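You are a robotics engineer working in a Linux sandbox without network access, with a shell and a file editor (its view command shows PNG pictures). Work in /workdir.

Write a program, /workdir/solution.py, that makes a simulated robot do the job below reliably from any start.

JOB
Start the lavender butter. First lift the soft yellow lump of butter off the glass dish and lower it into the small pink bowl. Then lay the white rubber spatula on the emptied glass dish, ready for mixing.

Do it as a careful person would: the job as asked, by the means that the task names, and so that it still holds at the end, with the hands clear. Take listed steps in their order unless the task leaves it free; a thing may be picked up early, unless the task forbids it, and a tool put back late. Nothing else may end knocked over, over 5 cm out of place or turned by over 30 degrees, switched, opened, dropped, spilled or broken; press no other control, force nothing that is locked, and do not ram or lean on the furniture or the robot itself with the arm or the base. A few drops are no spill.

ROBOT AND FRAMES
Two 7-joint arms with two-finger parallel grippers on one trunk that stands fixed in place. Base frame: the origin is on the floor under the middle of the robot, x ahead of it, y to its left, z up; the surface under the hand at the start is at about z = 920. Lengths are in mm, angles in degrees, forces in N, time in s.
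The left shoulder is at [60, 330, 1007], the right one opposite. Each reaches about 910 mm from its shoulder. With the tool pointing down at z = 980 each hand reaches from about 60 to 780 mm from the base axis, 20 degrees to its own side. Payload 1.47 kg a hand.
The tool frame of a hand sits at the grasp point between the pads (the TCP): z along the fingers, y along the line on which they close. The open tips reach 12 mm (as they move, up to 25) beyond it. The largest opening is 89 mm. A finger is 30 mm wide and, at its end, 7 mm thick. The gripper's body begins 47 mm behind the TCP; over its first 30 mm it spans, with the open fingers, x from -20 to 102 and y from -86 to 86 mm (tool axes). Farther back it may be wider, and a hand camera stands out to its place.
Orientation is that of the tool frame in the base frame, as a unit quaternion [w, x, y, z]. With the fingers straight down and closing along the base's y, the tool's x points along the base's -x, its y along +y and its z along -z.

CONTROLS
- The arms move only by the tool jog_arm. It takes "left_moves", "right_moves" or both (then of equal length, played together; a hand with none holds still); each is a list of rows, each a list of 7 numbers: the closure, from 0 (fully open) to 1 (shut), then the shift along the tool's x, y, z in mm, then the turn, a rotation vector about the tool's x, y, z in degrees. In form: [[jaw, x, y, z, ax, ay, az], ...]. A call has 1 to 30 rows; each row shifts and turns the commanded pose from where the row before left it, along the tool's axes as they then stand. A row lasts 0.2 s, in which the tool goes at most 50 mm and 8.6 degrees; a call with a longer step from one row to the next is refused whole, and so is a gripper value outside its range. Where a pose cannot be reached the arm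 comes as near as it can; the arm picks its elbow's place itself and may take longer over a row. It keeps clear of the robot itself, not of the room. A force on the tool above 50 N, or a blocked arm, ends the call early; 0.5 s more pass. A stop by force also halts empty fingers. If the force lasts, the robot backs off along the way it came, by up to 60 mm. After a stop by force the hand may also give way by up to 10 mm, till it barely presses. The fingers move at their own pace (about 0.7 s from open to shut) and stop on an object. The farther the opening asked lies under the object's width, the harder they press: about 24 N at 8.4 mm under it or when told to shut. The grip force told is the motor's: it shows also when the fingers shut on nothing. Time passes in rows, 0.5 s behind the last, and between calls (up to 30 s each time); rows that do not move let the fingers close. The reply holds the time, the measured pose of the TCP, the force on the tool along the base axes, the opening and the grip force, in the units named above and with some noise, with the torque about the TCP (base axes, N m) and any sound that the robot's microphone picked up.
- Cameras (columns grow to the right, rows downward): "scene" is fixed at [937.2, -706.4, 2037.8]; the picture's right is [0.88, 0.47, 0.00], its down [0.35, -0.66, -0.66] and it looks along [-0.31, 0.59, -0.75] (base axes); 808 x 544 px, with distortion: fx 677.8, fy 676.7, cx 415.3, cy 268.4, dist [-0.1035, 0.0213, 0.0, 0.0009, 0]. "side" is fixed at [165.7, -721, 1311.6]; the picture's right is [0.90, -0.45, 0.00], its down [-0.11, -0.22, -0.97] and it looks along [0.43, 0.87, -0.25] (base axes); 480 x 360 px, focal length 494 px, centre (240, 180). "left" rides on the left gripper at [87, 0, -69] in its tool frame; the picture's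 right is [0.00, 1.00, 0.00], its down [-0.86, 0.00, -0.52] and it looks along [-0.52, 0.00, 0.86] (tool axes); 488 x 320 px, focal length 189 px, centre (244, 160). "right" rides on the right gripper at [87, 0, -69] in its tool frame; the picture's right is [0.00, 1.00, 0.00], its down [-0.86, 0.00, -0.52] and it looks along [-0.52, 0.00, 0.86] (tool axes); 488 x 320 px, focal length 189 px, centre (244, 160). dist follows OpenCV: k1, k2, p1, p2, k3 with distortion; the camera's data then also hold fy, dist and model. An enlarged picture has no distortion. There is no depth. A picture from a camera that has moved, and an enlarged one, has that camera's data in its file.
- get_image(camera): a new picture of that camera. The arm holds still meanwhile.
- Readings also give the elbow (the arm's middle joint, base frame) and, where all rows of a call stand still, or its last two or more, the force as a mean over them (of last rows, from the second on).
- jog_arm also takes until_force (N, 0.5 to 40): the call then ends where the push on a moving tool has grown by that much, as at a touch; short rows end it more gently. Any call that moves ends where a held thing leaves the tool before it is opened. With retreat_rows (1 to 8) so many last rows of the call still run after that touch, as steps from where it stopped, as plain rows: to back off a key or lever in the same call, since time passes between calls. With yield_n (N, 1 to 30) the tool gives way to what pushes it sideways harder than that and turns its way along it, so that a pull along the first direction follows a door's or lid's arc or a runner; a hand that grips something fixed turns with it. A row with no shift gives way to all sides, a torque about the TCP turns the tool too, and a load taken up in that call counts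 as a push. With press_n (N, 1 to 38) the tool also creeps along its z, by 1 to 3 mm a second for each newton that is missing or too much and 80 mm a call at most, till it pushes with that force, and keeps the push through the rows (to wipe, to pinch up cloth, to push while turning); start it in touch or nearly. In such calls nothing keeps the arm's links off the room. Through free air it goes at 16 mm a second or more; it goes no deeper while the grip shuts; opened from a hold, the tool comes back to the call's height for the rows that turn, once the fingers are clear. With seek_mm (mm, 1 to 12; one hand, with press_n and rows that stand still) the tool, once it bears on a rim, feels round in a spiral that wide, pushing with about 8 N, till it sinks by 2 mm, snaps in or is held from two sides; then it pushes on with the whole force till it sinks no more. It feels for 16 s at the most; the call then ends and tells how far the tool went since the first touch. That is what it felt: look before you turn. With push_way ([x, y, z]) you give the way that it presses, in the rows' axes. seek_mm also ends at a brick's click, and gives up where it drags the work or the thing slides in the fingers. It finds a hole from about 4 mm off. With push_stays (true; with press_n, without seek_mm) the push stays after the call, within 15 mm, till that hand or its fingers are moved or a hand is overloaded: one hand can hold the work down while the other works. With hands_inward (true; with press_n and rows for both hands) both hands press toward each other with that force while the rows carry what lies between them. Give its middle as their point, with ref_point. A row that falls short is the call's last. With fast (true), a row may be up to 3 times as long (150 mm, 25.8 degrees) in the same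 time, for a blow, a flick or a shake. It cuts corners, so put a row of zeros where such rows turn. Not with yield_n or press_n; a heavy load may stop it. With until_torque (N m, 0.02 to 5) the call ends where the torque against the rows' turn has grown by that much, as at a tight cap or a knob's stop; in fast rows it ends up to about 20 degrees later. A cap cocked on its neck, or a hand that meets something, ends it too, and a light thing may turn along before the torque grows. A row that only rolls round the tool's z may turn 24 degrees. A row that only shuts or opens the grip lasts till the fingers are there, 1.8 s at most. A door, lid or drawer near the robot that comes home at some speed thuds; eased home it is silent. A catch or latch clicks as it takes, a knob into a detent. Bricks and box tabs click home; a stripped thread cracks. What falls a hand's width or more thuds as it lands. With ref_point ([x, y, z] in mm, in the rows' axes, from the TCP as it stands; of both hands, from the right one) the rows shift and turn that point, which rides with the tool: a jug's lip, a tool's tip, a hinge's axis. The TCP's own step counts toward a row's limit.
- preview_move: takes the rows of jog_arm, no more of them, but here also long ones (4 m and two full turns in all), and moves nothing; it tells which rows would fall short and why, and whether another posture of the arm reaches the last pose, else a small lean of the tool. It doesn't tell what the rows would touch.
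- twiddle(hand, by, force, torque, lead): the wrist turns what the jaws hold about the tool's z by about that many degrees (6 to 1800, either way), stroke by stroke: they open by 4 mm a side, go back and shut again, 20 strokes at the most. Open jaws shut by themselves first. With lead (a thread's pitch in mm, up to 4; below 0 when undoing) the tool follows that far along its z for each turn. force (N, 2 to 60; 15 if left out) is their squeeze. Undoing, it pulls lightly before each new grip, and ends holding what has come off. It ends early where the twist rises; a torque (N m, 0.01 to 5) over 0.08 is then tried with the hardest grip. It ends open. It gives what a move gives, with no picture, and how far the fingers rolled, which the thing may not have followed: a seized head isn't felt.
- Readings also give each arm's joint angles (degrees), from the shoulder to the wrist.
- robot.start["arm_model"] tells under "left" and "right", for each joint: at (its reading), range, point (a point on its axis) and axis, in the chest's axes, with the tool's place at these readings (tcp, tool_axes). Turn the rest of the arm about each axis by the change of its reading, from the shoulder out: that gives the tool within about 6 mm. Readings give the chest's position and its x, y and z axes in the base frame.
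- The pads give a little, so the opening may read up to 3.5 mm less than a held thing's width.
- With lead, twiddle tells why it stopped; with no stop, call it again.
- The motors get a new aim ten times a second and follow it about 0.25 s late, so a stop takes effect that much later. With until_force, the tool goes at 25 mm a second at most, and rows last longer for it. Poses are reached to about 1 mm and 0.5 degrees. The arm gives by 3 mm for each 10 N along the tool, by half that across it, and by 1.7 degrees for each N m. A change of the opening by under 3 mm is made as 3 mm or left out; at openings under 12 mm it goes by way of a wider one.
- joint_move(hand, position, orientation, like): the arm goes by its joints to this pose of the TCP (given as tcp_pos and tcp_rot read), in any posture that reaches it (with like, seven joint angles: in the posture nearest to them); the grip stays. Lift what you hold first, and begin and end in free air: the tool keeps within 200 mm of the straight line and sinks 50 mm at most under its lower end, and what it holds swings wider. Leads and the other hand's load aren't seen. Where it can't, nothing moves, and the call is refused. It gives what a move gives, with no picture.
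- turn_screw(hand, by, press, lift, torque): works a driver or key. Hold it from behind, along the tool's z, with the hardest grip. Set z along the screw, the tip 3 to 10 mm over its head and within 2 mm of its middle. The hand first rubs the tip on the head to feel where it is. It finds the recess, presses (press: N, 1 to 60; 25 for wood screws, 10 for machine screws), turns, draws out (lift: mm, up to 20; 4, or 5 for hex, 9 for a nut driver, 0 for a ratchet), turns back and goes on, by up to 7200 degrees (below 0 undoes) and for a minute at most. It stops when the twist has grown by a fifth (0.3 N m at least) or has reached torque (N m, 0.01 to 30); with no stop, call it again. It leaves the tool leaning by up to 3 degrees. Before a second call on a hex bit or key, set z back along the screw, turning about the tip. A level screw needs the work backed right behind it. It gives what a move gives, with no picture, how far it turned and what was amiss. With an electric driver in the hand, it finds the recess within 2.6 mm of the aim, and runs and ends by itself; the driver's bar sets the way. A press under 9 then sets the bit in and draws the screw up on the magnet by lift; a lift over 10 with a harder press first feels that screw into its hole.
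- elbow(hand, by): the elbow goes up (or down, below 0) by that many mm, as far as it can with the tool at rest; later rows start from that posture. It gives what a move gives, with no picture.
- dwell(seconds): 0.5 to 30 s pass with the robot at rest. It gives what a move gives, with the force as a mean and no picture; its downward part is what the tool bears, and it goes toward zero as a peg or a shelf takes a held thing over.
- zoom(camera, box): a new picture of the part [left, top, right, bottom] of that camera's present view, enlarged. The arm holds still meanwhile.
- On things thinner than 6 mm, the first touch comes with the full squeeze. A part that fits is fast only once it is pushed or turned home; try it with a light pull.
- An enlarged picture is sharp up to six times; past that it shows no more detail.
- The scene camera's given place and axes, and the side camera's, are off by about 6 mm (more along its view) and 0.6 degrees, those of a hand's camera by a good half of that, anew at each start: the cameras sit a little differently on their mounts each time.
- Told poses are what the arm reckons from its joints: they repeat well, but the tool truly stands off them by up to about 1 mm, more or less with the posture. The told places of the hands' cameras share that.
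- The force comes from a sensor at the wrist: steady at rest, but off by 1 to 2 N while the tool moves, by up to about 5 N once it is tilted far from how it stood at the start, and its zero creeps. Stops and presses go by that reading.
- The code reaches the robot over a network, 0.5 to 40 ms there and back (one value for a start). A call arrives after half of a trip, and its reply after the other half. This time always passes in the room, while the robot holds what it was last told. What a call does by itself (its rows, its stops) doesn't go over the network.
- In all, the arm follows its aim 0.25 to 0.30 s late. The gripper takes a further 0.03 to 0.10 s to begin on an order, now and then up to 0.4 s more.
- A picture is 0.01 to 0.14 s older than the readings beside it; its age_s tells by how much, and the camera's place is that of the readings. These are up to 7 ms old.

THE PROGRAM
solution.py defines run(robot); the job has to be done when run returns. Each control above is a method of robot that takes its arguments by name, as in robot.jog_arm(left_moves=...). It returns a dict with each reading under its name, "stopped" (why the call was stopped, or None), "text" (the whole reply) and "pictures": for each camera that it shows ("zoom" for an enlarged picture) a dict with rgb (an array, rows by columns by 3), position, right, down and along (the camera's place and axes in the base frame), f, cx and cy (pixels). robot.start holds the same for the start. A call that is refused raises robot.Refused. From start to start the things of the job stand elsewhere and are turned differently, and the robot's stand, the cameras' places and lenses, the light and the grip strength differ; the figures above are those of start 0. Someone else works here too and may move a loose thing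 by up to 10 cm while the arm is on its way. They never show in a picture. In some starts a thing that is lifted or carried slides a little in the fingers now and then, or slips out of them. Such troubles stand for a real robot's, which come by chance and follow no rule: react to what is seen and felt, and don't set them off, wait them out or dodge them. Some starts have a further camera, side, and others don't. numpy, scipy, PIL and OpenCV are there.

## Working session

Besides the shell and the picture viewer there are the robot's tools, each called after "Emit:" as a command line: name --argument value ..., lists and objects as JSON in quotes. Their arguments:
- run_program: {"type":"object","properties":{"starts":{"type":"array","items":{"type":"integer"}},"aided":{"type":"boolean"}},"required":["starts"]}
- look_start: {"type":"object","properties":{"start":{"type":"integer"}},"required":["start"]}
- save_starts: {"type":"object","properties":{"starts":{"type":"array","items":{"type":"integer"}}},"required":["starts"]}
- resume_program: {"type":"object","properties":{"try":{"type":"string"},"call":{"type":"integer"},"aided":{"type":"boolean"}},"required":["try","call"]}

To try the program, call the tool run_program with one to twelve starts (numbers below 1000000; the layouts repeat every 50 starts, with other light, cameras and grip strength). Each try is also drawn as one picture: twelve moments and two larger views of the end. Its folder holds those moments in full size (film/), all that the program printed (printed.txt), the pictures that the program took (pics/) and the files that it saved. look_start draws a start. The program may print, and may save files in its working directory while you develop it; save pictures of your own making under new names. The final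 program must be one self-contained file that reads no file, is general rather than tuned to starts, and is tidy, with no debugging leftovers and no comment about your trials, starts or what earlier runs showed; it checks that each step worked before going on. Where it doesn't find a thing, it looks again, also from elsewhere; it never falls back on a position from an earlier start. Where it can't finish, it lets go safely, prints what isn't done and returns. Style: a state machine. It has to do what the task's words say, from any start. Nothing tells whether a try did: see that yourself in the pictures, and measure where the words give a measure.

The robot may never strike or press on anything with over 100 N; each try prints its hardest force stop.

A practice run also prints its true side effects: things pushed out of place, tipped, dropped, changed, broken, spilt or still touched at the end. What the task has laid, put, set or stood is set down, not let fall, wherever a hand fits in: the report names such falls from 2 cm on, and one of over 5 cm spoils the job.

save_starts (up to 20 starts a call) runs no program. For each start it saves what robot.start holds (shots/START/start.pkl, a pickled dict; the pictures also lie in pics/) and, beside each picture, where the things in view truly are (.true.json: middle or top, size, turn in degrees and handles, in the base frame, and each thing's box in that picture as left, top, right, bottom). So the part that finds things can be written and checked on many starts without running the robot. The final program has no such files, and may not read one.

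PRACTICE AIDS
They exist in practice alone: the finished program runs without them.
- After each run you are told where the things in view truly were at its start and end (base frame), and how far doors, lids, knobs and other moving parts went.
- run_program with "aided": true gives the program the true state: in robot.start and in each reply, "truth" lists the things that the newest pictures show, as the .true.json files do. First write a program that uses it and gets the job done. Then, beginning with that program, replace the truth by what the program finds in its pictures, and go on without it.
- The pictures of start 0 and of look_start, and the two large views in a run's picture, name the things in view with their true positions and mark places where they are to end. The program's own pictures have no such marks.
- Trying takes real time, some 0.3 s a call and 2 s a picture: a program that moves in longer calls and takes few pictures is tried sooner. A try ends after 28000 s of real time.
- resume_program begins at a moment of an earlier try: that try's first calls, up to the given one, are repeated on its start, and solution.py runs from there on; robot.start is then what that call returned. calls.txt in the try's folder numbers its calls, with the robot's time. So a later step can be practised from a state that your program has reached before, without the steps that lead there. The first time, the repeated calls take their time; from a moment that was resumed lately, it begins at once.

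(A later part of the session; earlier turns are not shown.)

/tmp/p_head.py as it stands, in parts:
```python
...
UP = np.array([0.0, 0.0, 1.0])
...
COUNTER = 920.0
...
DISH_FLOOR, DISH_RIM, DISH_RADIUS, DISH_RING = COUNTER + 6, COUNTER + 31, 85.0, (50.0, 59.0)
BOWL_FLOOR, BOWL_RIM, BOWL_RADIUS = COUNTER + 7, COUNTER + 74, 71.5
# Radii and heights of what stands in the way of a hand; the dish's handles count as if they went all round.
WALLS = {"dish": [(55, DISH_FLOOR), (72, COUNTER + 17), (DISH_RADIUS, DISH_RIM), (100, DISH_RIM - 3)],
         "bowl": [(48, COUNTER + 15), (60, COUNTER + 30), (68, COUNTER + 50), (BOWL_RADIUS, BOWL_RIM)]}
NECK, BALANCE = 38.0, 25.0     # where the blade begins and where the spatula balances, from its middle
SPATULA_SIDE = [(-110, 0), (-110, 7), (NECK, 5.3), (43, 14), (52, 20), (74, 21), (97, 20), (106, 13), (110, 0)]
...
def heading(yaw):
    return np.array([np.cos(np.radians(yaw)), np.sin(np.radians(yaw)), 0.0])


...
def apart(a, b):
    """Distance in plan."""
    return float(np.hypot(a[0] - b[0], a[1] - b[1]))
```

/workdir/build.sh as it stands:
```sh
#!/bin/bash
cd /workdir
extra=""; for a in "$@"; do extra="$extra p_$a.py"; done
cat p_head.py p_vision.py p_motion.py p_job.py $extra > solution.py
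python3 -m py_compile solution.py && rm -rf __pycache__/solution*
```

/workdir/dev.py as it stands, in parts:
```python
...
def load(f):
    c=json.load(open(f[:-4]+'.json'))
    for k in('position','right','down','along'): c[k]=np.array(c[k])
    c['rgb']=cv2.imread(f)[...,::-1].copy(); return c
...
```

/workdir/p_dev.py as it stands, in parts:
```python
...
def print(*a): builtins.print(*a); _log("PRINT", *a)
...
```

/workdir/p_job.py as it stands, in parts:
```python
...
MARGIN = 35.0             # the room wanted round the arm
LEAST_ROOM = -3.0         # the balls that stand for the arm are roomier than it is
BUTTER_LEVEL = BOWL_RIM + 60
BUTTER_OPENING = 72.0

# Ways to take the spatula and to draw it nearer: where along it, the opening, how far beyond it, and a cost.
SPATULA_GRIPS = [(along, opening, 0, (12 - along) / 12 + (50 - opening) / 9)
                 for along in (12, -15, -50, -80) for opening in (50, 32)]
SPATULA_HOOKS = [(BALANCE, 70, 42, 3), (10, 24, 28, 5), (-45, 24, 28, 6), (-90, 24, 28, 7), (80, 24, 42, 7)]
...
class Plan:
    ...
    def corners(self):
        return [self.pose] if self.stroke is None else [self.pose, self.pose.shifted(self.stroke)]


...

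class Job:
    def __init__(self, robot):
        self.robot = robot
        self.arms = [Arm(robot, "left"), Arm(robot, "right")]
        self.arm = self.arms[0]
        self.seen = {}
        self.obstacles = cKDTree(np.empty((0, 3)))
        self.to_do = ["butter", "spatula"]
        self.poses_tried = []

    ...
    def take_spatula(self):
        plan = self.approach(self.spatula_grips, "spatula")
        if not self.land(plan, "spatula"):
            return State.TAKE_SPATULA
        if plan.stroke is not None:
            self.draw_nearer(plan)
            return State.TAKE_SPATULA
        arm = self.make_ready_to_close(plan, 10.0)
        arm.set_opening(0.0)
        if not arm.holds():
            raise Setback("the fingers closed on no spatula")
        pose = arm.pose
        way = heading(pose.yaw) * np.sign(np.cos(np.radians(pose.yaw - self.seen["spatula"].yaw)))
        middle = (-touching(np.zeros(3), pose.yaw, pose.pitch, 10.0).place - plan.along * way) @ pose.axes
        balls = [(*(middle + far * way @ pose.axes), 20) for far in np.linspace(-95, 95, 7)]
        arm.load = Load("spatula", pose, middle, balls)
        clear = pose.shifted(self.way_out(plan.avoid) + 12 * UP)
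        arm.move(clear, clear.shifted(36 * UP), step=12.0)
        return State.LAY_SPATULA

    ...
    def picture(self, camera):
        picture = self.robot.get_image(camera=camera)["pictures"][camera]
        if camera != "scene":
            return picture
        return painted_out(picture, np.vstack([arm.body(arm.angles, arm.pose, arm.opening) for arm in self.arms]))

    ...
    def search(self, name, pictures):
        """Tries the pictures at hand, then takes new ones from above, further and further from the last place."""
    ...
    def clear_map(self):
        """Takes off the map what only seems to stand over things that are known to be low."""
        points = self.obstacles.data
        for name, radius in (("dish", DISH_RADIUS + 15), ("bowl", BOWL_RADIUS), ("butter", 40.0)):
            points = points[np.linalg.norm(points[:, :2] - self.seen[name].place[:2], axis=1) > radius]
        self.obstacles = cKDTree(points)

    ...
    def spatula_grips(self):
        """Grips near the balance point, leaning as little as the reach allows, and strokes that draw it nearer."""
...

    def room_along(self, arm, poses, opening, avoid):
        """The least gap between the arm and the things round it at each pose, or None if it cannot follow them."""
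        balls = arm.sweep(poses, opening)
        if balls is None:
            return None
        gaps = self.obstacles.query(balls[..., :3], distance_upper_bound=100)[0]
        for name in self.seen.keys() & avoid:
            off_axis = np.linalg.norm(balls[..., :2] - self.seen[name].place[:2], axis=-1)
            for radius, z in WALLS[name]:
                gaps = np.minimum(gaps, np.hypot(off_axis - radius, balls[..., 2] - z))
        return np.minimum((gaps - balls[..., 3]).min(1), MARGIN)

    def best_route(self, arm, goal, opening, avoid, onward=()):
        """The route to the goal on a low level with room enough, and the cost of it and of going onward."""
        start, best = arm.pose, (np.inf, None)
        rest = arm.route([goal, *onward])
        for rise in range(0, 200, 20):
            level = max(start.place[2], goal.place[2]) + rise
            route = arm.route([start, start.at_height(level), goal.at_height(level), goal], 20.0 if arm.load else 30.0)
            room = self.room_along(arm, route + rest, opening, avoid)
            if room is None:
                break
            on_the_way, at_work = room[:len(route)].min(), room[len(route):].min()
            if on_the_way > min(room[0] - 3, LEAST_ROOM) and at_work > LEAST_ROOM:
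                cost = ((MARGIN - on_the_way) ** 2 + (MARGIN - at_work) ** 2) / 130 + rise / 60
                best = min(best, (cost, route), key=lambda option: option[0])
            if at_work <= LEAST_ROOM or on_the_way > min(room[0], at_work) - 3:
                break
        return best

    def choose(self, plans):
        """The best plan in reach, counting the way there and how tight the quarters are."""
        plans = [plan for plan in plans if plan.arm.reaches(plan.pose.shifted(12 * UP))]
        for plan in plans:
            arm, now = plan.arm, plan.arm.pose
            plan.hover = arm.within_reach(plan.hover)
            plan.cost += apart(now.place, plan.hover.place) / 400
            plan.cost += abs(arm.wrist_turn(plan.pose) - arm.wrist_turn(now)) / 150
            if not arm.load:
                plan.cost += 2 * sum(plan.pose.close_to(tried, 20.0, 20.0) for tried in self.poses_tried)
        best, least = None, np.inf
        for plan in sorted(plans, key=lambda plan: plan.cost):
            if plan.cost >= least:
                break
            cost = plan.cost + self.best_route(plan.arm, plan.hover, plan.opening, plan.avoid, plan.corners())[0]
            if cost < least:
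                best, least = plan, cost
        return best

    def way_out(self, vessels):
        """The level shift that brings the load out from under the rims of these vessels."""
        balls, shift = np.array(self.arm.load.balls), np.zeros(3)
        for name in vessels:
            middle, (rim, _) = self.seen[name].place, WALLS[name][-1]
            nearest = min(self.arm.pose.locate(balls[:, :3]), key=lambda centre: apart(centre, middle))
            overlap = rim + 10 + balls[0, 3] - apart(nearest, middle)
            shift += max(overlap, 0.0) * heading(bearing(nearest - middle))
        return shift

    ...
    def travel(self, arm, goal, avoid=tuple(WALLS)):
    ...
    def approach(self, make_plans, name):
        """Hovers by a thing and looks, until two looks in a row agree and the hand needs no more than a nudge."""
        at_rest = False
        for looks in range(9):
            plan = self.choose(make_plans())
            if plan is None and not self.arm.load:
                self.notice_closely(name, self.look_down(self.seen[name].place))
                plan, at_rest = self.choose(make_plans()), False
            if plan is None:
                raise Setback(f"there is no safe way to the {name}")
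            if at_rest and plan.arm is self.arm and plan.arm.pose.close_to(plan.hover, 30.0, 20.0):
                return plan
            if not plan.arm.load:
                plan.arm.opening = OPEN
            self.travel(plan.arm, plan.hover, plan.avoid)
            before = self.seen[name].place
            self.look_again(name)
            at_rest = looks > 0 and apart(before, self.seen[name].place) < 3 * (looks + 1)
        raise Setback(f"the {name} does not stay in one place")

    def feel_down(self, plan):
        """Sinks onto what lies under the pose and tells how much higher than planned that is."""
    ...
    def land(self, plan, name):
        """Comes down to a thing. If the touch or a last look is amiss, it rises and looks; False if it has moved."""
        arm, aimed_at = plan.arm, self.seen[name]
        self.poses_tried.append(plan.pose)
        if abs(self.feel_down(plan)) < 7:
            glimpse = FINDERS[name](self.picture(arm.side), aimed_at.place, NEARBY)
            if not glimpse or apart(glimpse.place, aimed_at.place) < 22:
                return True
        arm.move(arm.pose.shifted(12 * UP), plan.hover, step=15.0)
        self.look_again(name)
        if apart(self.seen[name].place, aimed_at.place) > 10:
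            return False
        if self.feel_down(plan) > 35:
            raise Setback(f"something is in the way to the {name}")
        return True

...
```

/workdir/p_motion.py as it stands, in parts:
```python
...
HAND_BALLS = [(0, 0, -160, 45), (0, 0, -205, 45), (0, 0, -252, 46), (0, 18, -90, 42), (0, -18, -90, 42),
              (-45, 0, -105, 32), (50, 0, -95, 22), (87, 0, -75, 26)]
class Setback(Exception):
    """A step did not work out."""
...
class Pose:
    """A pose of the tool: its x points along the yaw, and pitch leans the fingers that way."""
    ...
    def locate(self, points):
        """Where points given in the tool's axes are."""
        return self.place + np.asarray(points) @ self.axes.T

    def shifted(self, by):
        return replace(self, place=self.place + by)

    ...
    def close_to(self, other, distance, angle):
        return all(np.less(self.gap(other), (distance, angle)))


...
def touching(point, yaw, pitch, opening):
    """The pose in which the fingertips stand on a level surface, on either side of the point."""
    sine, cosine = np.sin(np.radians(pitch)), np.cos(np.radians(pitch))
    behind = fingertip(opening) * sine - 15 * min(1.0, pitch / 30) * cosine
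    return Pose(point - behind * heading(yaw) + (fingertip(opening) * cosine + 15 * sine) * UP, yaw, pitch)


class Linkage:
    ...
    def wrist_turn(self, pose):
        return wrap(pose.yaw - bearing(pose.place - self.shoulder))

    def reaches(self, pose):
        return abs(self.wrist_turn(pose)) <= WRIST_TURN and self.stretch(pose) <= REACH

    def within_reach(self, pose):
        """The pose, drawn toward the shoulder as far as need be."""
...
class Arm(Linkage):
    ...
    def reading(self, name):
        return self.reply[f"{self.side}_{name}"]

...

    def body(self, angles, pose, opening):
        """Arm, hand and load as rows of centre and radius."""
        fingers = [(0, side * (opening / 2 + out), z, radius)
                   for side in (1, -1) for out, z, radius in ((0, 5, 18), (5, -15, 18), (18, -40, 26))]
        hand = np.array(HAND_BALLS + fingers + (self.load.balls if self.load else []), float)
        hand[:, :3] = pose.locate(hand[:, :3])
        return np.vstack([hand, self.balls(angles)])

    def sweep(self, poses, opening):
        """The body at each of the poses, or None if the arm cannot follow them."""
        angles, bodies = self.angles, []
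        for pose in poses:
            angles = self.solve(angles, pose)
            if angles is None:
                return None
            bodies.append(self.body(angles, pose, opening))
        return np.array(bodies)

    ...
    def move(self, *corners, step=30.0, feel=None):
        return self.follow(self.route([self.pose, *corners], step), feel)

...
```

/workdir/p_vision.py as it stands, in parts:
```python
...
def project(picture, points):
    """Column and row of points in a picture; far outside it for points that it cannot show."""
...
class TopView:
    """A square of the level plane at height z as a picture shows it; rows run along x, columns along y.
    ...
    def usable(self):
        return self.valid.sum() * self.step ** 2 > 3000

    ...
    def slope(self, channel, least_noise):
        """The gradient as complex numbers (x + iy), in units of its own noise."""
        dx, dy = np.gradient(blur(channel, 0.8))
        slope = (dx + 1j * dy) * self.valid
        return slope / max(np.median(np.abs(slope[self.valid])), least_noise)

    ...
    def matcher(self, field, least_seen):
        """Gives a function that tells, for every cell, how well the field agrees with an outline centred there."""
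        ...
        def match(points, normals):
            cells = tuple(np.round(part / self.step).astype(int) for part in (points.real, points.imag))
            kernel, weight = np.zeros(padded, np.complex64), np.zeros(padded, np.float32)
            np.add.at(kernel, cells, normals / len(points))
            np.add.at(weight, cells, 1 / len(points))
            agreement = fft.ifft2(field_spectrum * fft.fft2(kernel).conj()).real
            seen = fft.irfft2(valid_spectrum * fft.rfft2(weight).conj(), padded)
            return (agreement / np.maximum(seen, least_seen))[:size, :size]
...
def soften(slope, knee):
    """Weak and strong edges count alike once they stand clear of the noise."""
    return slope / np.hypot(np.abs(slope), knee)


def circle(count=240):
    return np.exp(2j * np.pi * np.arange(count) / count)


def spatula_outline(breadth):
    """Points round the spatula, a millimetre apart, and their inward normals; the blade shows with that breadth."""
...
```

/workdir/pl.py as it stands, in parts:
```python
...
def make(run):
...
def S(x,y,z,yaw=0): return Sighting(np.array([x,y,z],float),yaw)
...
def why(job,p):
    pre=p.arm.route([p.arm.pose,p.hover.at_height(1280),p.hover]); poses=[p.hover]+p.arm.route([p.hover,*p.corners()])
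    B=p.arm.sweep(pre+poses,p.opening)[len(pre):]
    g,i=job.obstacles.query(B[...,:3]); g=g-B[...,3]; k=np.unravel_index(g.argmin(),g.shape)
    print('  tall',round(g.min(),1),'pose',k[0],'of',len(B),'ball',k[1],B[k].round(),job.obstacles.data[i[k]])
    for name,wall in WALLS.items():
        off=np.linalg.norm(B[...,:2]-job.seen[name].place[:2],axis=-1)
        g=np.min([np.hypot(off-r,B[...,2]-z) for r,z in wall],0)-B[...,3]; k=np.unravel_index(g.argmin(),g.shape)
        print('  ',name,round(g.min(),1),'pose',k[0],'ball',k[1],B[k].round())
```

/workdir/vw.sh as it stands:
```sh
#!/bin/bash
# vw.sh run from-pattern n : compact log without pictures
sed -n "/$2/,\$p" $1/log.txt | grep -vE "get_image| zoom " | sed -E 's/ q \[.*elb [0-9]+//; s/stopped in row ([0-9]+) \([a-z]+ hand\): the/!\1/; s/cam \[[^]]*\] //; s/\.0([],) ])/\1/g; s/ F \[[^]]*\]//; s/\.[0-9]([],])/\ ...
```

```bash
cd /workdir && python3 - <<'E'
import re,glob
for run in sorted(glob.glob('runs/0[0-2][0-9]_*')):
    try: L=open(run+'/log.txt').read().split('\n')
    except: continue
    held=False; seq=[]; out=[]; al=None
    for l in L:
        m=re.search(r'along (-?[\d.]+)',l)
        if m and not held: al=m[1]
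        m=re.match(r'(\d+) t.* ask(\d+) \[(.*?)\] \[(.*?)\] w ([\d.]+) ([\d.]+)',l)
        if m:
            h=m[2]=='0' and 5<float(m[5])<20
            if h: seq.append('%d'%float(m[6]))
            if held and not h: out.append((al,seq+['|w%s'%m[5]])); seq=[]
            held=h
        m=re.search(r'TRUE rubber spatula \[(.*?)\] (\S+) (\d+)',l)
        if m and held: seq.append('T%s'%m[3])
        if l.startswith('DROP'): seq.append('DROP')
    for al,s in out:
        t=[int(x[1:]) for x in s if x[0]=='T']; f=[int(x) for x in s if x.isdigit()]
        if t and (max(t)>5 or min(f)<0.8*max(f) or s[-1]=='|w0.0'): print(run[5:],al,' '.join(s))
    globals().setdefault('N',[]).extend(out)
print(len(N))
E
```

```text
009_start22 12.0 28 T1 11 T2 28 T2 27 T2 27 T2 28 T0 |w32.0
013_start25 12.0 28 T1 28 T1 28 T2 28 T2 27 T3 |w0.0
014_start29 12.0 DROP 28 27 T1 DROP |w0.0
014_start50 12.0 DROP 27 T1 28 T1 DROP |w0.0
014_start55 12.0 DROP 27 26 T1 DROP |w0.0
014_start59 12.0 DROP 22 22 T1 DROP |w0.0
015_start29 12.0 DROP 28 27 T1 DROP |w0.0
015_start50 12.0 DROP 27 T1 27 T1 DROP |w0.0
015_start52 12.0 DROP 27 27 T2 DROP |w0.0
015_start57 12.0 DROP 27 28 T4 DROP |w0.0
015_start61 12.0 DROP 28 T3 27 T3 DROP |w0.0
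015_start66 12.0 DROP 20 T2 20 T2 DROP |w0.0
015_start66 12.0 20 T1 20 T1 |w0.0
016_start50 12.0 DROP 27 T1 27 T1 DROP |w0.0
016_start50 12.0 27 T13 28 T13 27 T13 28 T13 27 28 T13 27 T13 |w26.8
016_start52 12.0 DROP 27 27 T3 DROP |w0.0
016_start52 -50.0 26 26 T90 26 26 T90 26 T90 |w22.0
016_start53 12.0 DROP 27 28 T2 DROP |w0.0
016_start53 12.0 27 T13 27 T13 27 T13 27 28 T13 27 T13 28 T11 27 |w27.2
016_start58 12.0 DROP 22 22 T1 DROP |w0.0
016_start68 12.0 DROP 24 24 T2 DROP |w0.0
016_start68 -15.0 23 23 T168 24 T175 24 23 23 T175 23 T176 23 T177 24 24 T178 23 T178 |w26.9
016_start70 12.0 DROP 26 T1 26 T1 DROP |w0.0
016_start70 12.0 26 26 T8 27 T8 26 T8 26 27 T8 26 T7 |w28.1
018_start52 12 DROP 27 28 T1 DROP |w0.0
018_start52 -50 27 28 T13 28 T13 28 T13 27 28 T13 28 T12 |w29.3
018_start53 12 DROP 28 28 T1 DROP |w0.0
018_start58 12 DROP 22 23 T1 DROP |w0.0
018_start58 12 22 22 T34 22 T16 22 23 23 T6 |w0.0
018_start66 12 21 T2 20 T2 DROP |w0.0
018_start66 12 20 20 T1 |w0.0
018_start68 12 DROP 24 23 T2 DROP |w0.0
018_start68 -80 23 23 T5 23 T9 24 T9 24 T9 24 T9 24 T9 24 T9 24 23 T4 24 T0 |w30.4
018_start71 12 DROP 28 27 T17 DROP |w0.0
018_start71 12 27 27 T17 27 T17 28 T17 28 28 T17 28 T16 27 |w27.6
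020_start117 12 DROP 27 T2 27 T2 DROP |w0.0
020_start117 12 26 T12 26 T13 27 T14 26 T14 26 27 T14 26 T14 |w26.8
020_start129 12 DROP 27 T1 27 T1 DROP |w0.0
020_start153 12 DROP 27 T3 17 T20 DROP |w0.0
020_start158 12 DROP 21 T4 21 T4 DROP |w0.0
020_start166 12 DROP 27 T0 27 T0 DROP |w0.0
020_start166 12 27 T17 28 T17 28 T17 27 T16 27 28 T11 28 T4 27 |w27.6
020_start173 12 DROP 27 T4 28 T4 DROP |w0.0
020_start173 12 27 T14 28 T14 28 T14 27 T14 27 27 T8 |w0.0
109
```

```bash
cd /workdir && cat > o8.py <<'E'
from pl import *
def cases():
    for run in sorted(glob.glob('runs/0[12][0-9]_*')):
        if run<'runs/013': continue
        L=open(run+'/log.txt').read().split('\n')
        pics=sorted(f for f in glob.glob(run+'/pics/*.png') if not os.path.basename(f).startswith('000'))
        k=-1; held=False; true=None; first=False
        for i,l in enumerate(L):
            m=re.match(r'(\d+) t\S+ jog (\w) .* ask(\d+) (\[.*?\]) (\[.*?\]) w ([\d.]+) ([\d.]+)',l)
            if m:
                h=m[3]=='0' and 5<float(m[6])<20
                if h and not held: first=True; al=along; origin=Pose(np.array(eval(m[4])),*eval(m[5])[:2]); syaw=seen_yaw
                held=h; side=m[2]; pose=Pose(np.array(eval(m[4])),*eval(m[5])[:2])
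            m=re.search(r'along (-?[\d.]+)',l)
            if m: along=float(m[1])
            m=re.search(r'find spatula .*\], (-?[\d.]+), ',l)
            if m: seen_yaw=float(m[1])
            m=re.search(r'TRUE rubber spatula (\[.*?\]) (\S+) (\d+)',l)
            if m: true=(eval(m[1]),float(m[2]),int(m[3]))
            m=re.match(r'(\d+) (get_image|zoom)',l)
            if m:
                k+=1
                if held and first and m[2]=='get_image' and pics[k].endswith({'l':'left.png','r':'right.png'}[side]):
                    first=False
                    yield run,pics[k],pose,al,np.sign(np.cos(np.radians(origin.yaw-syaw))),true
points, normals = spatula_outline(1.0)
in_blade=points.real>NECK
def scores(picture,pivot,middle,yaw,tilts,least=0.7):
    out=[]
    for tilt in tilts:
        turn = Rotation.from_rotvec(np.radians(tilt) * heading(yaw + 90)).as_matrix()
        turned = {**picture, "position": pivot + turn @ (picture["position"] - pivot), **{a: turn @ picture[a] for a in ("right", "down", "along")}}
        view=TopView(turned,middle,137,middle[2],1.5); best=0
        if view.usable():
          allowed=np.hypot(view.x-middle[0],view.y-middle[1])<12
          light, red = view.slope(view.light, 0.002), view.slope(view.red, 0.0007)
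          for share in (0,1.0):
            match=view.matcher(soften(light+share*red,4),least)
            for y in (yaw-2,yaw,yaw+2):
                t=np.exp(1j*np.radians(y))
                s=np.array([match(points[p]*t,normals[p]*t) for p in (in_blade,~in_blade)])
                best=max(best,((s.mean(0)+s.min(0))/2*allowed).max())
        out.append(best)
    return np.array(out)
if __name__=='__main__':
  tilts=np.arange(-40,41,8)
  for n,(run,f,pose,al,sg,true) in enumerate(cases()):
    if n%2!=int(sys.argv[1]): continue
    pivot=pose.place-touching(np.zeros(3),pose.yaw,pose.pitch,10.0).place+4*UP
    yaw=pose.yaw+(0 if sg>0 else 180); middle=pivot-al*heading(yaw); t=time.time()
    s=scores(load(f),pivot,middle,yaw,tilts)
    print(run[5:],'p%d'%pose.pitch,int(al),int(sg),'true',true[2],'est',tilts[s.argmax()],'%.2f lvl %.2f'%(s.max(),s[4:7].max()),'%.1f'%(time.time()-t),flush=True)
E
export OMP_NUM_THREADS=1 OPENBLAS_NUM_THREADS=1; (timeout 550 python3 o8.py 0 > v/o0.txt 2>&1 &  timeout 550 python3 o8.py 1 > v/o1.txt 2>&1; wait); cat v/o0.txt v/o1.txt | sort -k6,6n -k1 | sed 's/_start/_/; s/true /T/; s/est /E/; s/lvl //' | cut -d' ' -f1-8 | column -c 200
```

```text
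bash: column: command not found
```

```bash
cd /workdir && cat v/o0.txt v/o1.txt | sort -k6,6n -k1 | sed 's/_start/_/; s/true /T/; s/est /E/; s/lvl //; s/0\././g' | cut -d' ' -f1-8 | paste - - - ; tail -1 v/o0.txt
```

```text
015_50 p0 -15 1 T0 E0 .68 .68	016_68 p24 12 -1 T0 E-8 .35 .35	019_123 p30 12 -1 T0 E-24 .34 .23
013_15 p39 12 -1 T1 E-24 .24 .23	013_23 p5 12 -1 T1 E0 .37 .37	013_24 p50 12 1 T1 E0 .29 .29
013_27 p45 12 -1 T1 E-24 .41 .36	013_28 p14 12 -1 T1 E0 .38 .38	014_55 p0 12 -1 T1 E-32 .38 .34
014_59 p40 12 1 T1 E0 .43 .43	015_57 p0 12 1 T1 E0 .42 .42	017_51 p29 12 1 T1 E24 .45 .40
019_105 p0 12 -1 T1 E0 .33 .33	019_109 p25 12 1 T1 E24 .36 .34	019_109 p45 12 1 T1 E-40 .33 .33
019_115 p20 12 -1 T1 E0 .22 .22	019_122 p0 12 1 T1 E0 .49 .49	019_127 p45 12 -1 T1 E32 .32 .23
019_162 p29 12 -1 T1 E40 .24 .22	013_13 p30 12 1 T2 E24 .41 .34	013_14 p5 12 -1 T2 E0 .36 .36
013_25 p35 12 1 T2 E-16 .29 .27	015_29 p0 12 -1 T2 E-32 .51 .46	017_112 p29 12 -1 T2 E-16 .26 .23
017_54 p40 12 1 T2 E32 .31 .30	017_62 p50 12 -1 T2 E8 .34 .34	018_66 p20 12 -1 T2 E-16 .39 .32
019_103 p30 12 -1 T2 E-16 .28 .24	019_107 p0 12 1 T2 E0 .54 .54	019_126 p55 12 1 T2 E-40 .35 .34
014_50 p0 12 1 T3 E0 .67 .67	018_53 p9 -15 -1 T3 E0 .51 .51	019_114 p10 12 -1 T3 E0 .50 .50
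019_119 p10 12 -1 T3 E0 .38 .38	020_153 p0 12 -1 T3 E-24 .45 .41	020_158 p30 -15 -1 T3 E-32 .52 .34
020_158 p5 -80 -1 T3 E-8 .51 .51	015_66 p14 12 1 T4 E16 .33 .27	017_58 p15 12 -1 T4 E0 .45 .45
020_129 p0 -80 -1 T5 E0 .72 .72	016_70 p0 12 -1 T8 E-40 .40 .30	018_68 p14 -80 -1 T9 E-24 .41 .25
016_50 p0 12 1 T13 E-8 .56 .56	016_53 p54 12 -1 T13 E-8 .39 .39	018_52 p0 -50 -1 T13 E8 .58 .58
020_117 p10 12 1 T14 E-8 .27 .27	020_173 p0 12 -1 T14 E8 .35 .35	018_58 p0 12 1 T16 E-24 .38 .35
018_71 p4 12 -1 T17 E0 .29 .29	020_166 p0 12 1 T17 E-16 .49 .35	016_68 p0 -15 -1 T175 E0 .57 .57
020_start173 p0 12 -1 true 14 est 8 0.35 lvl 0.35 0.3
```

```bash
cd /workdir && cat > o9.py <<'E'
from o8 import *
tiles=[]
want=sys.argv[1:]
for run,f,pose,al,sg,true in cases():
    if not any(run.endswith(w) for w in want): continue
    pivot=pose.place-touching(np.zeros(3),pose.yaw,pose.pitch,10.0).place+4*UP
    yaw=pose.yaw+(0 if sg>0 else 180); middle=pivot-al*heading(yaw)
    p=load(f); im=p['rgb'][...,::-1].copy()
    P=points*np.exp(1j*np.radians(yaw)); P=middle+np.stack([P.real,P.imag,0*P.real],-1)
    c,r=project(p,P[::6])
    for x,y in zip(c,r): cv2.circle(im,(int(x),int(y)),1,(255,0,0),-1)
    cv2.putText(im,run[5:]+' p%d T%d'%(pose.pitch,true[2]),(5,15),0,.5,(0,0,255),2); tiles.append(im[:,84:404] if im.shape[1]>=404 else im)
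tiles=[cv2.resize(t,(320,320)) for t in tiles]
while len(tiles)%4: tiles.append(tiles[0]*0)
cv2.imwrite('v/a.png',np.vstack([np.hstack(tiles[i:i+4]) for i in range(0,len(tiles),4)]))
E
timeout 500 python3 o9.py 019_start105 019_start122 019_start127 019_start126 019_start103 017_start51 018_start58 020_start166
```

```text
(no output)
```

View /workdir/v/a.png

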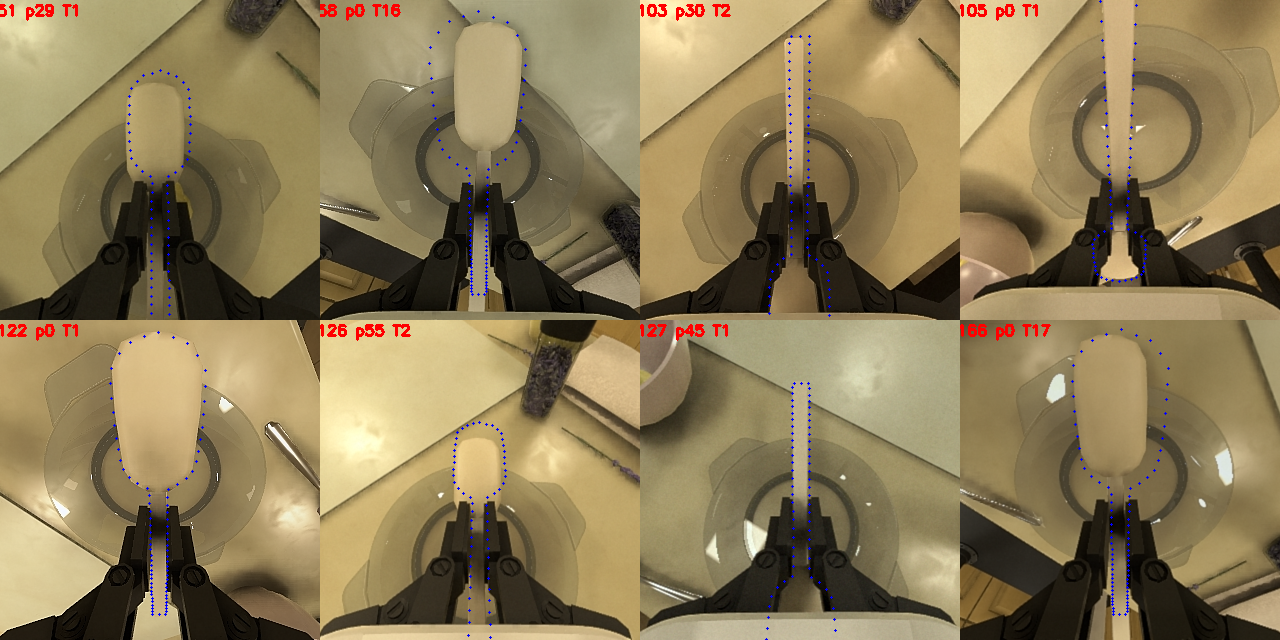

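```bash
cd /workdir && for r in 013_start25 018_start58 020_start173 015_start66 018_start66; do echo "== $r"; python3 - $r <<'E'
import re,sys
L=open('runs/'+sys.argv[1]+'/log.txt').read().split('\n')
holds=[];cur=None
for l in L:
    m=re.match(r'(\d+) t(\S+) jog (\w) n(\d+) .* ask(\d+) (\[.*?\]) (\[.*?\]) w ([\d.]+) ([\d.]+)',l)
    if m:
        h=m[5]=='0' and 5<float(m[8])<20
        if h and cur is None: cur=[]
        if cur is not None:
            cur.append('t%s n%s %s w%s %s'%(m[2],m[4],[round(x) for x in eval(m[6])],m[8],m[9]))
            if not h: holds.append(cur); cur=None
    m=re.search(r'TRUE rubber spatula (\[.*?\]) (\S+) (\d+) (.*)',l)
    if m and (cur or holds): (cur if cur else holds[-1]).append('    T%s %s %s'%(m[3],m[1],m[4])) if cur or len(holds[-1])<14 and 'T' not in holds[-1][-1] else None
    if l.startswith('DROP') and cur: cur.append('DROP')
for h in holds:
    if 'DROP' not in h and any('w0.0' in x for x in h): print('\n'.join(h))
E
done
```

```text
== 013_start25
t84.6 n1 [793, -34, 954] w9.9 28.3
    T1 [778.0, -29.0, 928.0] [922.0, 934.0]
t85.9 n4 [787, -38, 1002] w9.9 28.3
    T1 [768.0, -31.0, 974.0] [969.0, 980.0]
t89.7 n15 [526, -116, 1008] w9.6 28.0
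    T2 [505.0, -129.0, 978.0] [970.0, 986.0]
t90.6 n1 [526, -122, 1008] w9.6 28.0
    T2 [505.0, -134.0, 977.0] [969.0, 985.0]
t92.3 n5 [492, -65, 1008] w8.8 27.7
    T3 [469.0, -79.0, 976.0] [965.0, 987.0]
t93.6 n4 [493, -63, 992] w0.0 19.8
    T2 [468.0, -74.0, 953.0] [947.0, 959.0]
== 018_start58
t259.4 n1 [615, -71, 976] w11.1 22.8
t260.8 n4 [614, -71, 1024] w10.7 22.9
    T34 [607.0, -77.0, 995.0] [930.0, 1060.0]
t262.8 n7 [527, -90, 1003] w10.7 22.9
    T16 [521.0, -95.0, 976.0] [941.0, 1010.0]
t263.9 n2 [527, -90, 1004] w10.7 22.9
t264.8 n1 [525, -90, 1004] w10.7 23.0
t266.1 n4 [526, -90, 988] w10.7 23.1
    T6 [521.0, -94.0, 961.0] [946.0, 977.0]
t267.0 n18 [526, -90, 981] w0.0 16.6
    T0 [523.0, -97.0, 954.0] [949.0, 958.0]
== 020_start173
t199.8 n1 [596, -66, 976] w10.1 27.9
    T14 [607.0, -55.0, 948.0] [920.0, 976.0]
t201.1 n4 [588, -59, 1024] w10.1 28.4
    T14 [598.0, -48.0, 995.0] [968.0, 1023.0]
t202.8 n6 [490, -74, 1005] w10.1 28.0
    T14 [501.0, -65.0, 976.0] [948.0, 1004.0]
t203.9 n2 [488, -76, 1003] w10.1 27.7
    T14 [500.0, -67.0, 974.0] [947.0, 1002.0]
t204.7 n1 [488, -75, 1003] w10.1 27.6
t206.0 n4 [489, -75, 988] w10.1 27.5
    T8 [501.0, -64.0, 962.0] [945.0, 979.0]
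t206.9 n18 [490, -75, 980] w0.0 17.2
    T1 [500.0, -64.0, 953.0] [948.0, 958.0]
== 015_start66
t266.2 n1 [749, -45, 954] w10.5 20.9
    T1 [750.0, -51.0, 928.0] [922.0, 934.0]
t267.6 n4 [744, -46, 1001] w10.5 20.8
    T1 [745.0, -52.0, 975.0] [969.0, 981.0]
t269.0 n16 [696, -42, 1008] w0.0 16.7
    T1 [734.0, -54.0, 928.0] [922.0, 934.0]
== 018_start66
t352.9 n1 [530, -23, 968] w15.7 20.6
t354.6 n6 [553, -25, 1015] w9.1 20.9
    T1 [534.0, -30.0, 924.0] [918.0, 930.0]
t356.8 n7 [436, -16, 1004] w0.0 16.8
```

```bash
cd /workdir && python3 - <<'E'
s=open('p_head.py').read()
old=s[s.index('# Radii and heights'):s.index('NECK, BALANCE')]
new='''OUTER_RADII = {"dish": 104.0, "bowl": BOWL_RADIUS, "butter": 40.0}
# Radii and heights of what stands in the way of a hand; half of the dish's handles counts as going all round.
WALLS = {"dish": [(55, DISH_FLOOR), (72, COUNTER + 17), (DISH_RADIUS, DISH_RIM), (94, DISH_RIM - 3)],
         "bowl": [(48, COUNTER + 15), (60, COUNTER + 30), (68, COUNTER + 50), (BOWL_RADIUS, BOWL_RIM)]}
'''
s=s.replace(old,new)
open('p_head.py','w').write(s)
s=open('p_job.py').read()
s=s.replace('''for name, radius in (("dish", DISH_RADIUS + 15), ("bowl", BOWL_RADIUS), ("butter", 40.0)):''','''for name, radius in OUTER_RADII.items():''')
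s=s.replace('''            middle, (rim, _) = self.seen[name].place, WALLS[name][-1]
''','''            middle = self.seen[name].place
''')
s=s.replace("overlap = rim + 10 + balls","overlap = OUTER_RADII[name] + 10 + balls")
s=s.replace("for along in (12, -15, -50, -80) for","for along in (12, -15, -50, -75, -98) for")
s=s.replace('''        if not arm.holds():
            raise Setback("the fingers closed on no spatula")
        pose = arm.pose
''','''        if not arm.holds():
            raise Setback("the fingers closed on no spatula")
        if arm.reading("width") > WIDEST_HANDLE:
            raise Setback("the fingers closed on more than the spatula's handle")
        pose, grip = arm.pose, arm.reading("finger_force")
''')
s=s.replace('''        arm.move(clear, clear.shifted(36 * UP), step=12.0)
''','''        arm.move(clear, clear.shifted(60 * UP), step=12.0)
        if arm.reading("finger_force") < 0.8 * grip:
            raise Setback("the spatula slides in the fingers")
''')
s=s.replace('''BUTTER_OPENING = 72.0
''','''BUTTER_OPENING = 72.0
WIDEST_HANDLE = 15.0
''')
s=s.replace('''        if self.feel_down(plan) > 35:
            raise''','''        too_high = self.feel_down(plan)
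        if too_high > 35 or (too_high > 5 and self.room_at_work(plan) < 8):
            raise''')
s=s.replace('''    def best_route(self''','''    def room_at_work(self, plan):
        """The least gap round the arm as it now stands."""
        arm = plan.arm
        return self.gaps(arm.body(arm.angles, arm.pose, plan.opening), plan.avoid).min()

    def best_route(self''')
old=s[s.index('    def room_along(self'):s.index('    def room_at_work')]
new='''    def gaps(self, balls, avoid):
        """From each of the balls to the nearest tall thing or wall of a vessel."""
        distances = self.obstacles.query(balls[..., :3], distance_upper_bound=100)[0]
        for name in self.seen.keys() & avoid:
            off_axis = np.linalg.norm(balls[..., :2] - self.seen[name].place[:2], axis=-1)
            for radius, z in WALLS[name]:
                distances = np.minimum(distances, np.hypot(off_axis - radius, balls[..., 2] - z))
        return distances - balls[..., 3]

    def room_along(self, arm, poses, opening, avoid):
        """The least gap between the arm and the things round it at each pose, or None if it cannot follow them."""
        balls = arm.sweep(poses, opening)
        return None if balls is None else np.minimum(self.gaps(balls, avoid).min(1), MARGIN)

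'''
s=s.replace(old,new)
old=s[s.index('    def room_at_work'):s.index('    def best_route')]
s=s.replace(old,'')
s=s.replace('''        if too_high > 35 or (too_high > 5 and self.room_at_work(plan) < 8):
''','''        grazes = self.gaps(arm.body(arm.angles, arm.pose, plan.opening), plan.avoid).min() < 8
        if too_high > (5 if grazes else 35):
''')
open('p_job.py','w').write(s)
E
grep -h "ask0 " runs/0[12]*/log.txt | grep " n1 " | sed -E 's/.* w ([0-9]+)\.[0-9] .*/\1/' | sort -n | uniq -c | tr '\n' ';'; echo
cat > o3.py <<'E'
from pl import *
def go(job,**k):
    job.seen.update(k); t=time.time(); p=job.choose(job.spatula_grips()); print(round(time.time()-t), p and (p.arm.side,p.pose,p.opening,p.along,round(p.cost,1)))
    if p: why(job,p)
if sys.argv[1]=='0':
    job=make('runs/018_start66')
    job.seen={'dish':S(437,-26,922),'bowl':S(474,190,994),'butter':S(447,205,940)}; job.clear_map()
    go(job,spatula=S(530,-35,929,93)); go(job,spatula=S(545,-64,929,92))
else:
    job=make('runs/020_start158')
    job.seen={'dish':S(515,-95,922),'bowl':S(520,154,994),'butter':S(496,167,940)}; job.clear_map()
    go(job,spatula=S(585,-38,929,119)); go(job,spatula=S(585,-38,929,299))
E
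export OMP_NUM_THREADS=1 OPENBLAS_NUM_THREADS=1; (timeout 550 python3 o3.py 0 > v/o0.txt 2>&1 &  timeout 550 python3 o3.py 1 > v/o1.txt 2>&1; wait); cat v/o0.txt v/o1.txt
```

```text
     10 0;      1 5;     14 9;    134 10;      8 11;      4 12;      4 13;      3 14;      1 15;      1 17;      1 18;
49 ('right', Pose(place=array([ 534.81609793, -111.64570718,  947.59522125]), yaw=297, pitch=15, roll=0.0), 62.0, -75, np.float64(11.0))
  tall 9.5 pose 3 of 4 ball 7 [ 564. -169. 1043.   26.] [ 562. -200. 1025.]
   dish 9.4 pose 3 ball 9 [ 501. -125.  962.   18.]
   bowl 142.4 pose 3 ball 5 [ 503.  -49. 1037.   32.]
32 ('right', Pose(place=array([ 547.80445887, -116.14180554,  948.30786174]), yaw=296, pitch=20, roll=0.0), 62.0, -50, np.float64(9.2))
  tall 16.2 pose 3 of 4 ball 7 [ 572. -167. 1049.   26.] [ 562. -200. 1025.]
   dish 17.8 pose 3 ball 9 [ 513. -127.  962.   18.]
   bowl 138.8 pose 2 ball 5 [ 510.  -38. 1055.   32.]
44 ('right', Pose(place=array([592.51497892, -53.89490795, 949.17413452]), yaw=275, pitch=30, roll=0.0), 62.0, -15, np.float64(7.1))
  tall 106.7 pose 3 of 4 ball 7 [ 596.  -92. 1058.   26.] [ 578. -216. 1015.]
   dish -2.8 pose 3 ball 8 [562. -59. 945.  18.]
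   bowl 34.3 pose 3 ball 5 [ 585.   37. 1018.   32.]
40 ('left', Pose(place=array([537.00614409,  49.29096061, 948.75975974]), yaw=467, pitch=15, roll=0.0), 56.0, -98, np.float64(12.4))
  tall 99.2 pose 0 of 4 ball 16 [ 284.  290. 1209.   58.] [ 386.  384. 1135.]
   dish 22.2 pose 3 ball 12 [507.  36. 963.  18.]
   bowl 22.7 pose 3 ball 10 [584.  53. 987.  26.]
```

```bash
cd /workdir && python3 - <<'E'
s=open('p_head.py').read()
old=s[s.index('# Radii and heights'):s.index('NECK, BALANCE')]
new='''# What stands in the way of a hand, as discs of a radius at a height; the dish's reaches halfway along its handles.
WALLS = {"dish": [(94, DISH_RIM)],
         "bowl": [(48, COUNTER + 15), (60, COUNTER + 30), (68, COUNTER + 50), (BOWL_RADIUS, BOWL_RIM)]}
'''
s=s.replace(old,new)
open('p_head.py','w').write(s)
s=open('p_job.py').read()
s=s.replace("np.hypot(off_axis - radius, balls[..., 2] - z))","np.hypot(np.maximum(off_axis - radius, 0), balls[..., 2] - z))")
open('p_job.py','w').write(s)
s=open('pl.py').read()
s=s.replace("np.hypot(off-r,","np.hypot(np.maximum(off-r,0),")
open('pl.py','w').write(s)
E
export OMP_NUM_THREADS=1 OPENBLAS_NUM_THREADS=1; (timeout 550 python3 o3.py 0 > v/o0.txt 2>&1 &  timeout 550 python3 o3.py 1 > v/o1.txt 2>&1; wait); cat v/o0.txt v/o1.txt
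```

```text
51 ('right', Pose(place=array([ 534.81609793, -111.64570718,  947.59522125]), yaw=297, pitch=15, roll=0.0), 62.0, -75, np.float64(11.0))
  tall 9.5 pose 3 of 4 ball 7 [ 564. -169. 1043.   26.] [ 562. -200. 1025.]
   dish 8.0 pose 3 ball 9 [ 501. -125.  962.   18.]
   bowl 142.4 pose 3 ball 5 [ 503.  -49. 1037.   32.]
33 ('right', Pose(place=array([ 547.80445887, -116.14180554,  948.30786174]), yaw=296, pitch=20, roll=0.0), 62.0, -50, np.float64(9.2))
  tall 16.2 pose 3 of 4 ball 7 [ 572. -167. 1049.   26.] [ 562. -200. 1025.]
   dish 15.5 pose 3 ball 10 [ 498. -125.  986.   26.]
   bowl 138.8 pose 2 ball 5 [ 510.  -38. 1055.   32.]
44 ('right', Pose(place=array([ 632.51134278, -123.7127313 ,  944.40833264]), yaw=323, pitch=0, roll=0.0), 62.0, -98, np.float64(12.5))
  tall 32.9 pose 2 of 4 ball 10 [ 603. -163. 1009.   26.] [ 578. -216. 1005.]
   dish 1.6 pose 3 ball 9 [ 611. -152.  959.   18.]
   bowl 166.5 pose 3 ball 5 [ 597.  -97. 1049.   32.]
41 ('left', Pose(place=array([537.00614409,  49.29096061, 948.75975974]), yaw=467, pitch=15, roll=0.0), 56.0, -98, np.float64(12.4))
  tall 99.2 pose 0 of 4 ball 16 [ 284.  290. 1209.   58.] [ 386.  384. 1135.]
   dish 20.2 pose 3 ball 13 [496.  26. 987.  26.]
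   bowl 22.7 pose 3 ball 10 [584.  53. 987.  26.]
```

```bash
cd /workdir && python3 - <<'E'
s=open('p_motion.py').read()
old=s[s.index('    def body(self'):s.index('    def sweep(self')]
new='''    def hand(self, pose, opening):
        """Hand and load as rows of centre and radius."""
        fingers = [(0, side * (opening / 2 + out), z, radius)
                   for side in (1, -1) for out, z, radius in ((0, 5, 18), (5, -15, 18), (18, -40, 26))]
        balls = np.array(HAND_BALLS + fingers + (self.load.balls if self.load else []), float)
        balls[:, :3] = pose.locate(balls[:, :3])
        return balls

    def body(self, angles, pose, opening):
        return np.vstack([self.hand(pose, opening), self.balls(angles)])

'''
s=s.replace(old,new)
open('p_motion.py','w').write(s)
s=open('p_job.py').read()
s=s.replace('''class Job:
''','''def tightness(room):
    """The cost of passing things with so little room."""
    return max(MARGIN - room, 0.0) ** 2 / 130


class Job:
''')
s=s.replace('''cost = ((MARGIN - on_the_way) ** 2 + (MARGIN - at_work) ** 2) / 130 + rise / 60''','''cost = tightness(on_the_way) + tightness(at_work) + rise / 60''')
s=s.replace('''    def room_along(self''','''    def room_for_hand(self, plan, pose):
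        return self.gaps(plan.arm.hand(pose, plan.opening), plan.avoid).min()

    def room_along(self''')
old=s[s.index('    def choose(self'):s.index('    def way_out')]
new='''    def choose(self, plans):
        """The best plan in reach, counting the way there and how tight the quarters are."""
        prospects = []
        for plan in plans:
            arm, now = plan.arm, plan.arm.pose
            room = self.room_for_hand(plan, plan.pose)
            if room <= LEAST_ROOM or not arm.reaches(plan.pose.shifted(12 * UP)):
                continue
            plan.hover = arm.within_reach(plan.hover)
            plan.cost += apart(now.place, plan.hover.place) / 400
            plan.cost += abs(arm.wrist_turn(plan.pose) - arm.wrist_turn(now)) / 150
            if not arm.load:
                plan.cost += 2 * sum(plan.pose.close_to(tried, 20.0, 20.0) for tried in self.poses_tried)
            prospects.append((plan.cost + tightness(room), plan))
        best, least = None, np.inf
        for cost_at_best, plan in sorted(prospects, key=lambda prospect: prospect[0]):
            if cost_at_best >= least:
                break
            cost = plan.cost + self.best_route(plan.arm, plan.hover, plan.opening, plan.avoid, plan.corners())[0]
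            if cost < least:
                best, least = plan, cost
        return best

'''
s=s.replace(old,new)
s=s.replace('''        too_high = self.feel_down(plan)
        grazes = self.gaps(arm.body(arm.angles, arm.pose, plan.opening), plan.avoid).min() < 8
        if too_high > (5 if grazes else 35):
''','''        too_high = self.feel_down(plan)
        if too_high > (5 if self.room_for_hand(plan, arm.pose) < 8 else 35):
''')
s=s.replace('''            arm, now = plan.arm, plan.arm.pose
            room = self.room_for_hand(plan, plan.pose)
            if room <= LEAST_ROOM or not arm.reaches(plan.pose.shifted(12 * UP)):
                continue
''','''            arm = plan.arm
            if not arm.reaches(plan.pose.shifted(12 * UP)):
                continue
            room, now = self.room_for_hand(plan, plan.pose), arm.pose
            if room <= LEAST_ROOM:
                continue
''')
open('p_job.py','w').write(s)
E
export OMP_NUM_THREADS=1 OPENBLAS_NUM_THREADS=1; (timeout 550 python3 o3.py 0 > v/o0.txt 2>&1 &  timeout 550 python3 o3.py 1 > v/o1.txt 2>&1; wait); grep -hv "^  " v/o0.txt v/o1.txt;  (timeout 550 python3 o6.py 0 > v/o0.txt 2>&1 &  timeout 550 python3 o6.py 1 > v/o1.txt 2>&1; wait); cat v/o0.txt v/o1.txt | sort -n | tr -d "'(), " | paste - - -; ./vw.sh runs/020_start117 "DROP spatula" 200 | grep -E "find spat|plan|PRINT|TRUE" | head -34
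```

```text
1 ('right', Pose(place=array([ 534.81609793, -111.64570718,  947.59522125]), yaw=297, pitch=15, roll=0.0), 62.0, -75, np.float64(11.0))
1 ('right', Pose(place=array([ 547.80445887, -116.14180554,  948.30786174]), yaw=296, pitch=20, roll=0.0), 62.0, -50, np.float64(9.2))
0 ('right', Pose(place=array([ 632.51134278, -123.7127313 ,  944.40833264]), yaw=323, pitch=0, roll=0.0), 62.0, -98, np.float64(12.5))
0 ('left', Pose(place=array([537.00614409,  49.29096061, 948.75975974]), yaw=467, pitch=15, roll=0.0), 56.0, -98, np.float64(12.4))
0l03535l03535r503535r5035351	1l03535l03535l55H35271	2l03535l03535l253533l2535351
3l03535l03535l303535l3035351	4l03535l03533r45H35351	5l03526l03535r03530r034351
6l03535l03532l103530l1035351	7l03535l03532r03535r035351	8l03535l03535l50H35321
9l03535l03534r403535r4035351	10l03535l03531r253535r2535351	11l03535l03535r353535r3535351
12r03535r03535r50H35261	13l03535l03532l353535l3535351	14l03535l03535l55H35271
15l03535l03534l403531l4035351	16l03535l03533r153535r1535352	17l03535l03532l453535l4535351
18l03535l03533r303526r3035353	19l03535l03535l153528l1532352	20l03535l03533l40H35301
21l03535l03529l53529l535351	22l03535l03535l55H35352	23l03535l03535r353529r3535351
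24l03535l03535r503535r5035351	25l03535l03533r353535r3535351	26l03535l03535l553535l5535351
27l03535l03535r403535r4035351	28l03535l03535l203531l2035352	29l03535l03534l03535l034351
   TRUE rubber spatula [541, 24, 946] -14 11 [920, 971]
PRINT LAY_SPATULA: the spatula slipped out of the fingers
   find spatula 140 ([540, 38, 956], 353, 0.8)
   plan left [553, 37, 974] -7 0 open 50 along 12  cost 1.6 0 room 35 35 top 1280 stretch 542 cpu 0.5
   find spatula 140 ([537, 27, 942], 347, 0.84)
   plan left [549, 24, 960] -13 0 open 50 along 12  cost 0.1 0 room 35 35 top 1049 stretch 539 cpu 0.5
   find spatula 140 ([535, 27, 929], 345, 0.92)
   plan left [549, 24, 948] 9 15 open 62 along 12  cost 2.9 7.9 room 35 3 top 1035 stretch 485 cpu 17.3
   find spatula 140 ([534, 25, 929], 347, 0.92)
   plan left [546, 23, 947] -13 0 open 50 along 12  cost 0.2 0 room 35 35 top 1022 stretch 533 cpu 0.7
   find spatula 140 ([534, 28, 929], 345, 0.92)
   plan left [548, 25, 947] 9 10 open 62 along 12  cost 2.7 7.9 room 35 3 top 1021 stretch 499 cpu 16.3
   find spatula 140 ([534, 24, 929], 347, 0.93)
   plan left [546, 22, 947] -13 0 open 50 along 12  cost 0.2 0 room 35 35 top 1022 stretch 534 cpu 0.5
   find spatula 140 ([534, 28, 929], 345, 0.92)
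   plan left [548, 25, 947] 9 10 open 62 along 12  cost 2.7 7.9 room 35 3 top 1022 stretch 499 cpu 16.8
   find spatula 140 ([534, 24, 929], 347, 0.93)
   plan left [546, 22, 947] -13 0 open 50 along 12  cost 0.2 0 room 35 35 top 1022 stretch 534 cpu 0.5
   find spatula 140 ([534, 28, 929], 345, 0.92)
   plan left [548, 25, 947] 9 10 open 62 along 12  cost 2.7 7.9 room 35 3 top 1021 stretch 499 cpu 16.6
   find spatula 140 ([534, 24, 929], 347, 0.93)
PRINT TAKE_SPATULA: the spatula does not stay in one place
   find spatula 140 ([537, 22, 929], 352, 0.81)
   plan right [549, 20, 947] -8 0 open 50 along 12  cost 1.6 0 room 35 35 top 1280 stretch 558 cpu 0.5
   find spatula 140 ([539, 24, 929], 346, 0.81)
   plan right [553, 22, 947] 10 10 open 62 along 12  cost 2.6 7.5 room 35 4 top 1021 stretch 521 cpu 14.5
   find spatula 140 ([537, 23, 929], 347, 0.73)
   plan right [550, 21, 947] 11 10 open 62 along 12  cost 2.5 5.8 room 35 8 top 1021 stretch 518 cpu 9.7
   find spatula 140 None
   TRUE rubber spatula [542, 19, 947] 11 12 [920, 974]
   TRUE rubber spatula [581, 112, 993] 11 13 [963, 1023]
   plan right [443, -16, 978] 40 10 open 35 along 0  cost 0.7 3.8 room 13 35 top 1006 stretch 427 cpu 0.9
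   TRUE rubber spatula [428, -28, 1003] 40 14 [971, 1035]
   plan right [447, -15, 978] 40 10 open 35 along 0  cost 0 0 room 35 35 top 1006 stretch 431 cpu 0.0
```

```bash
cd /workdir && python3 - <<'E'
s=open('p_job.py').read()
s=s.replace('''            self.travel(plan.arm, plan.hover, plan.avoid)
            before =''','''            self.travel(plan.arm, plan.hover, plan.avoid)
            if at_rest and looks > 3:
                return plan
            before =''')
s=s.replace('''        """Hovers by a thing and looks, until two looks in a row agree and the hand needs no more than a nudge."""''','''        """Hovers by a thing and looks, until two looks in a row agree and the hand needs no more than a nudge.

        The more looks it has taken, the less it asks, so that it does not waver between two ways for long.
        """''')
open('p_job.py','w').write(s)
E
./build.sh dev near
```

```text
(no output)
```

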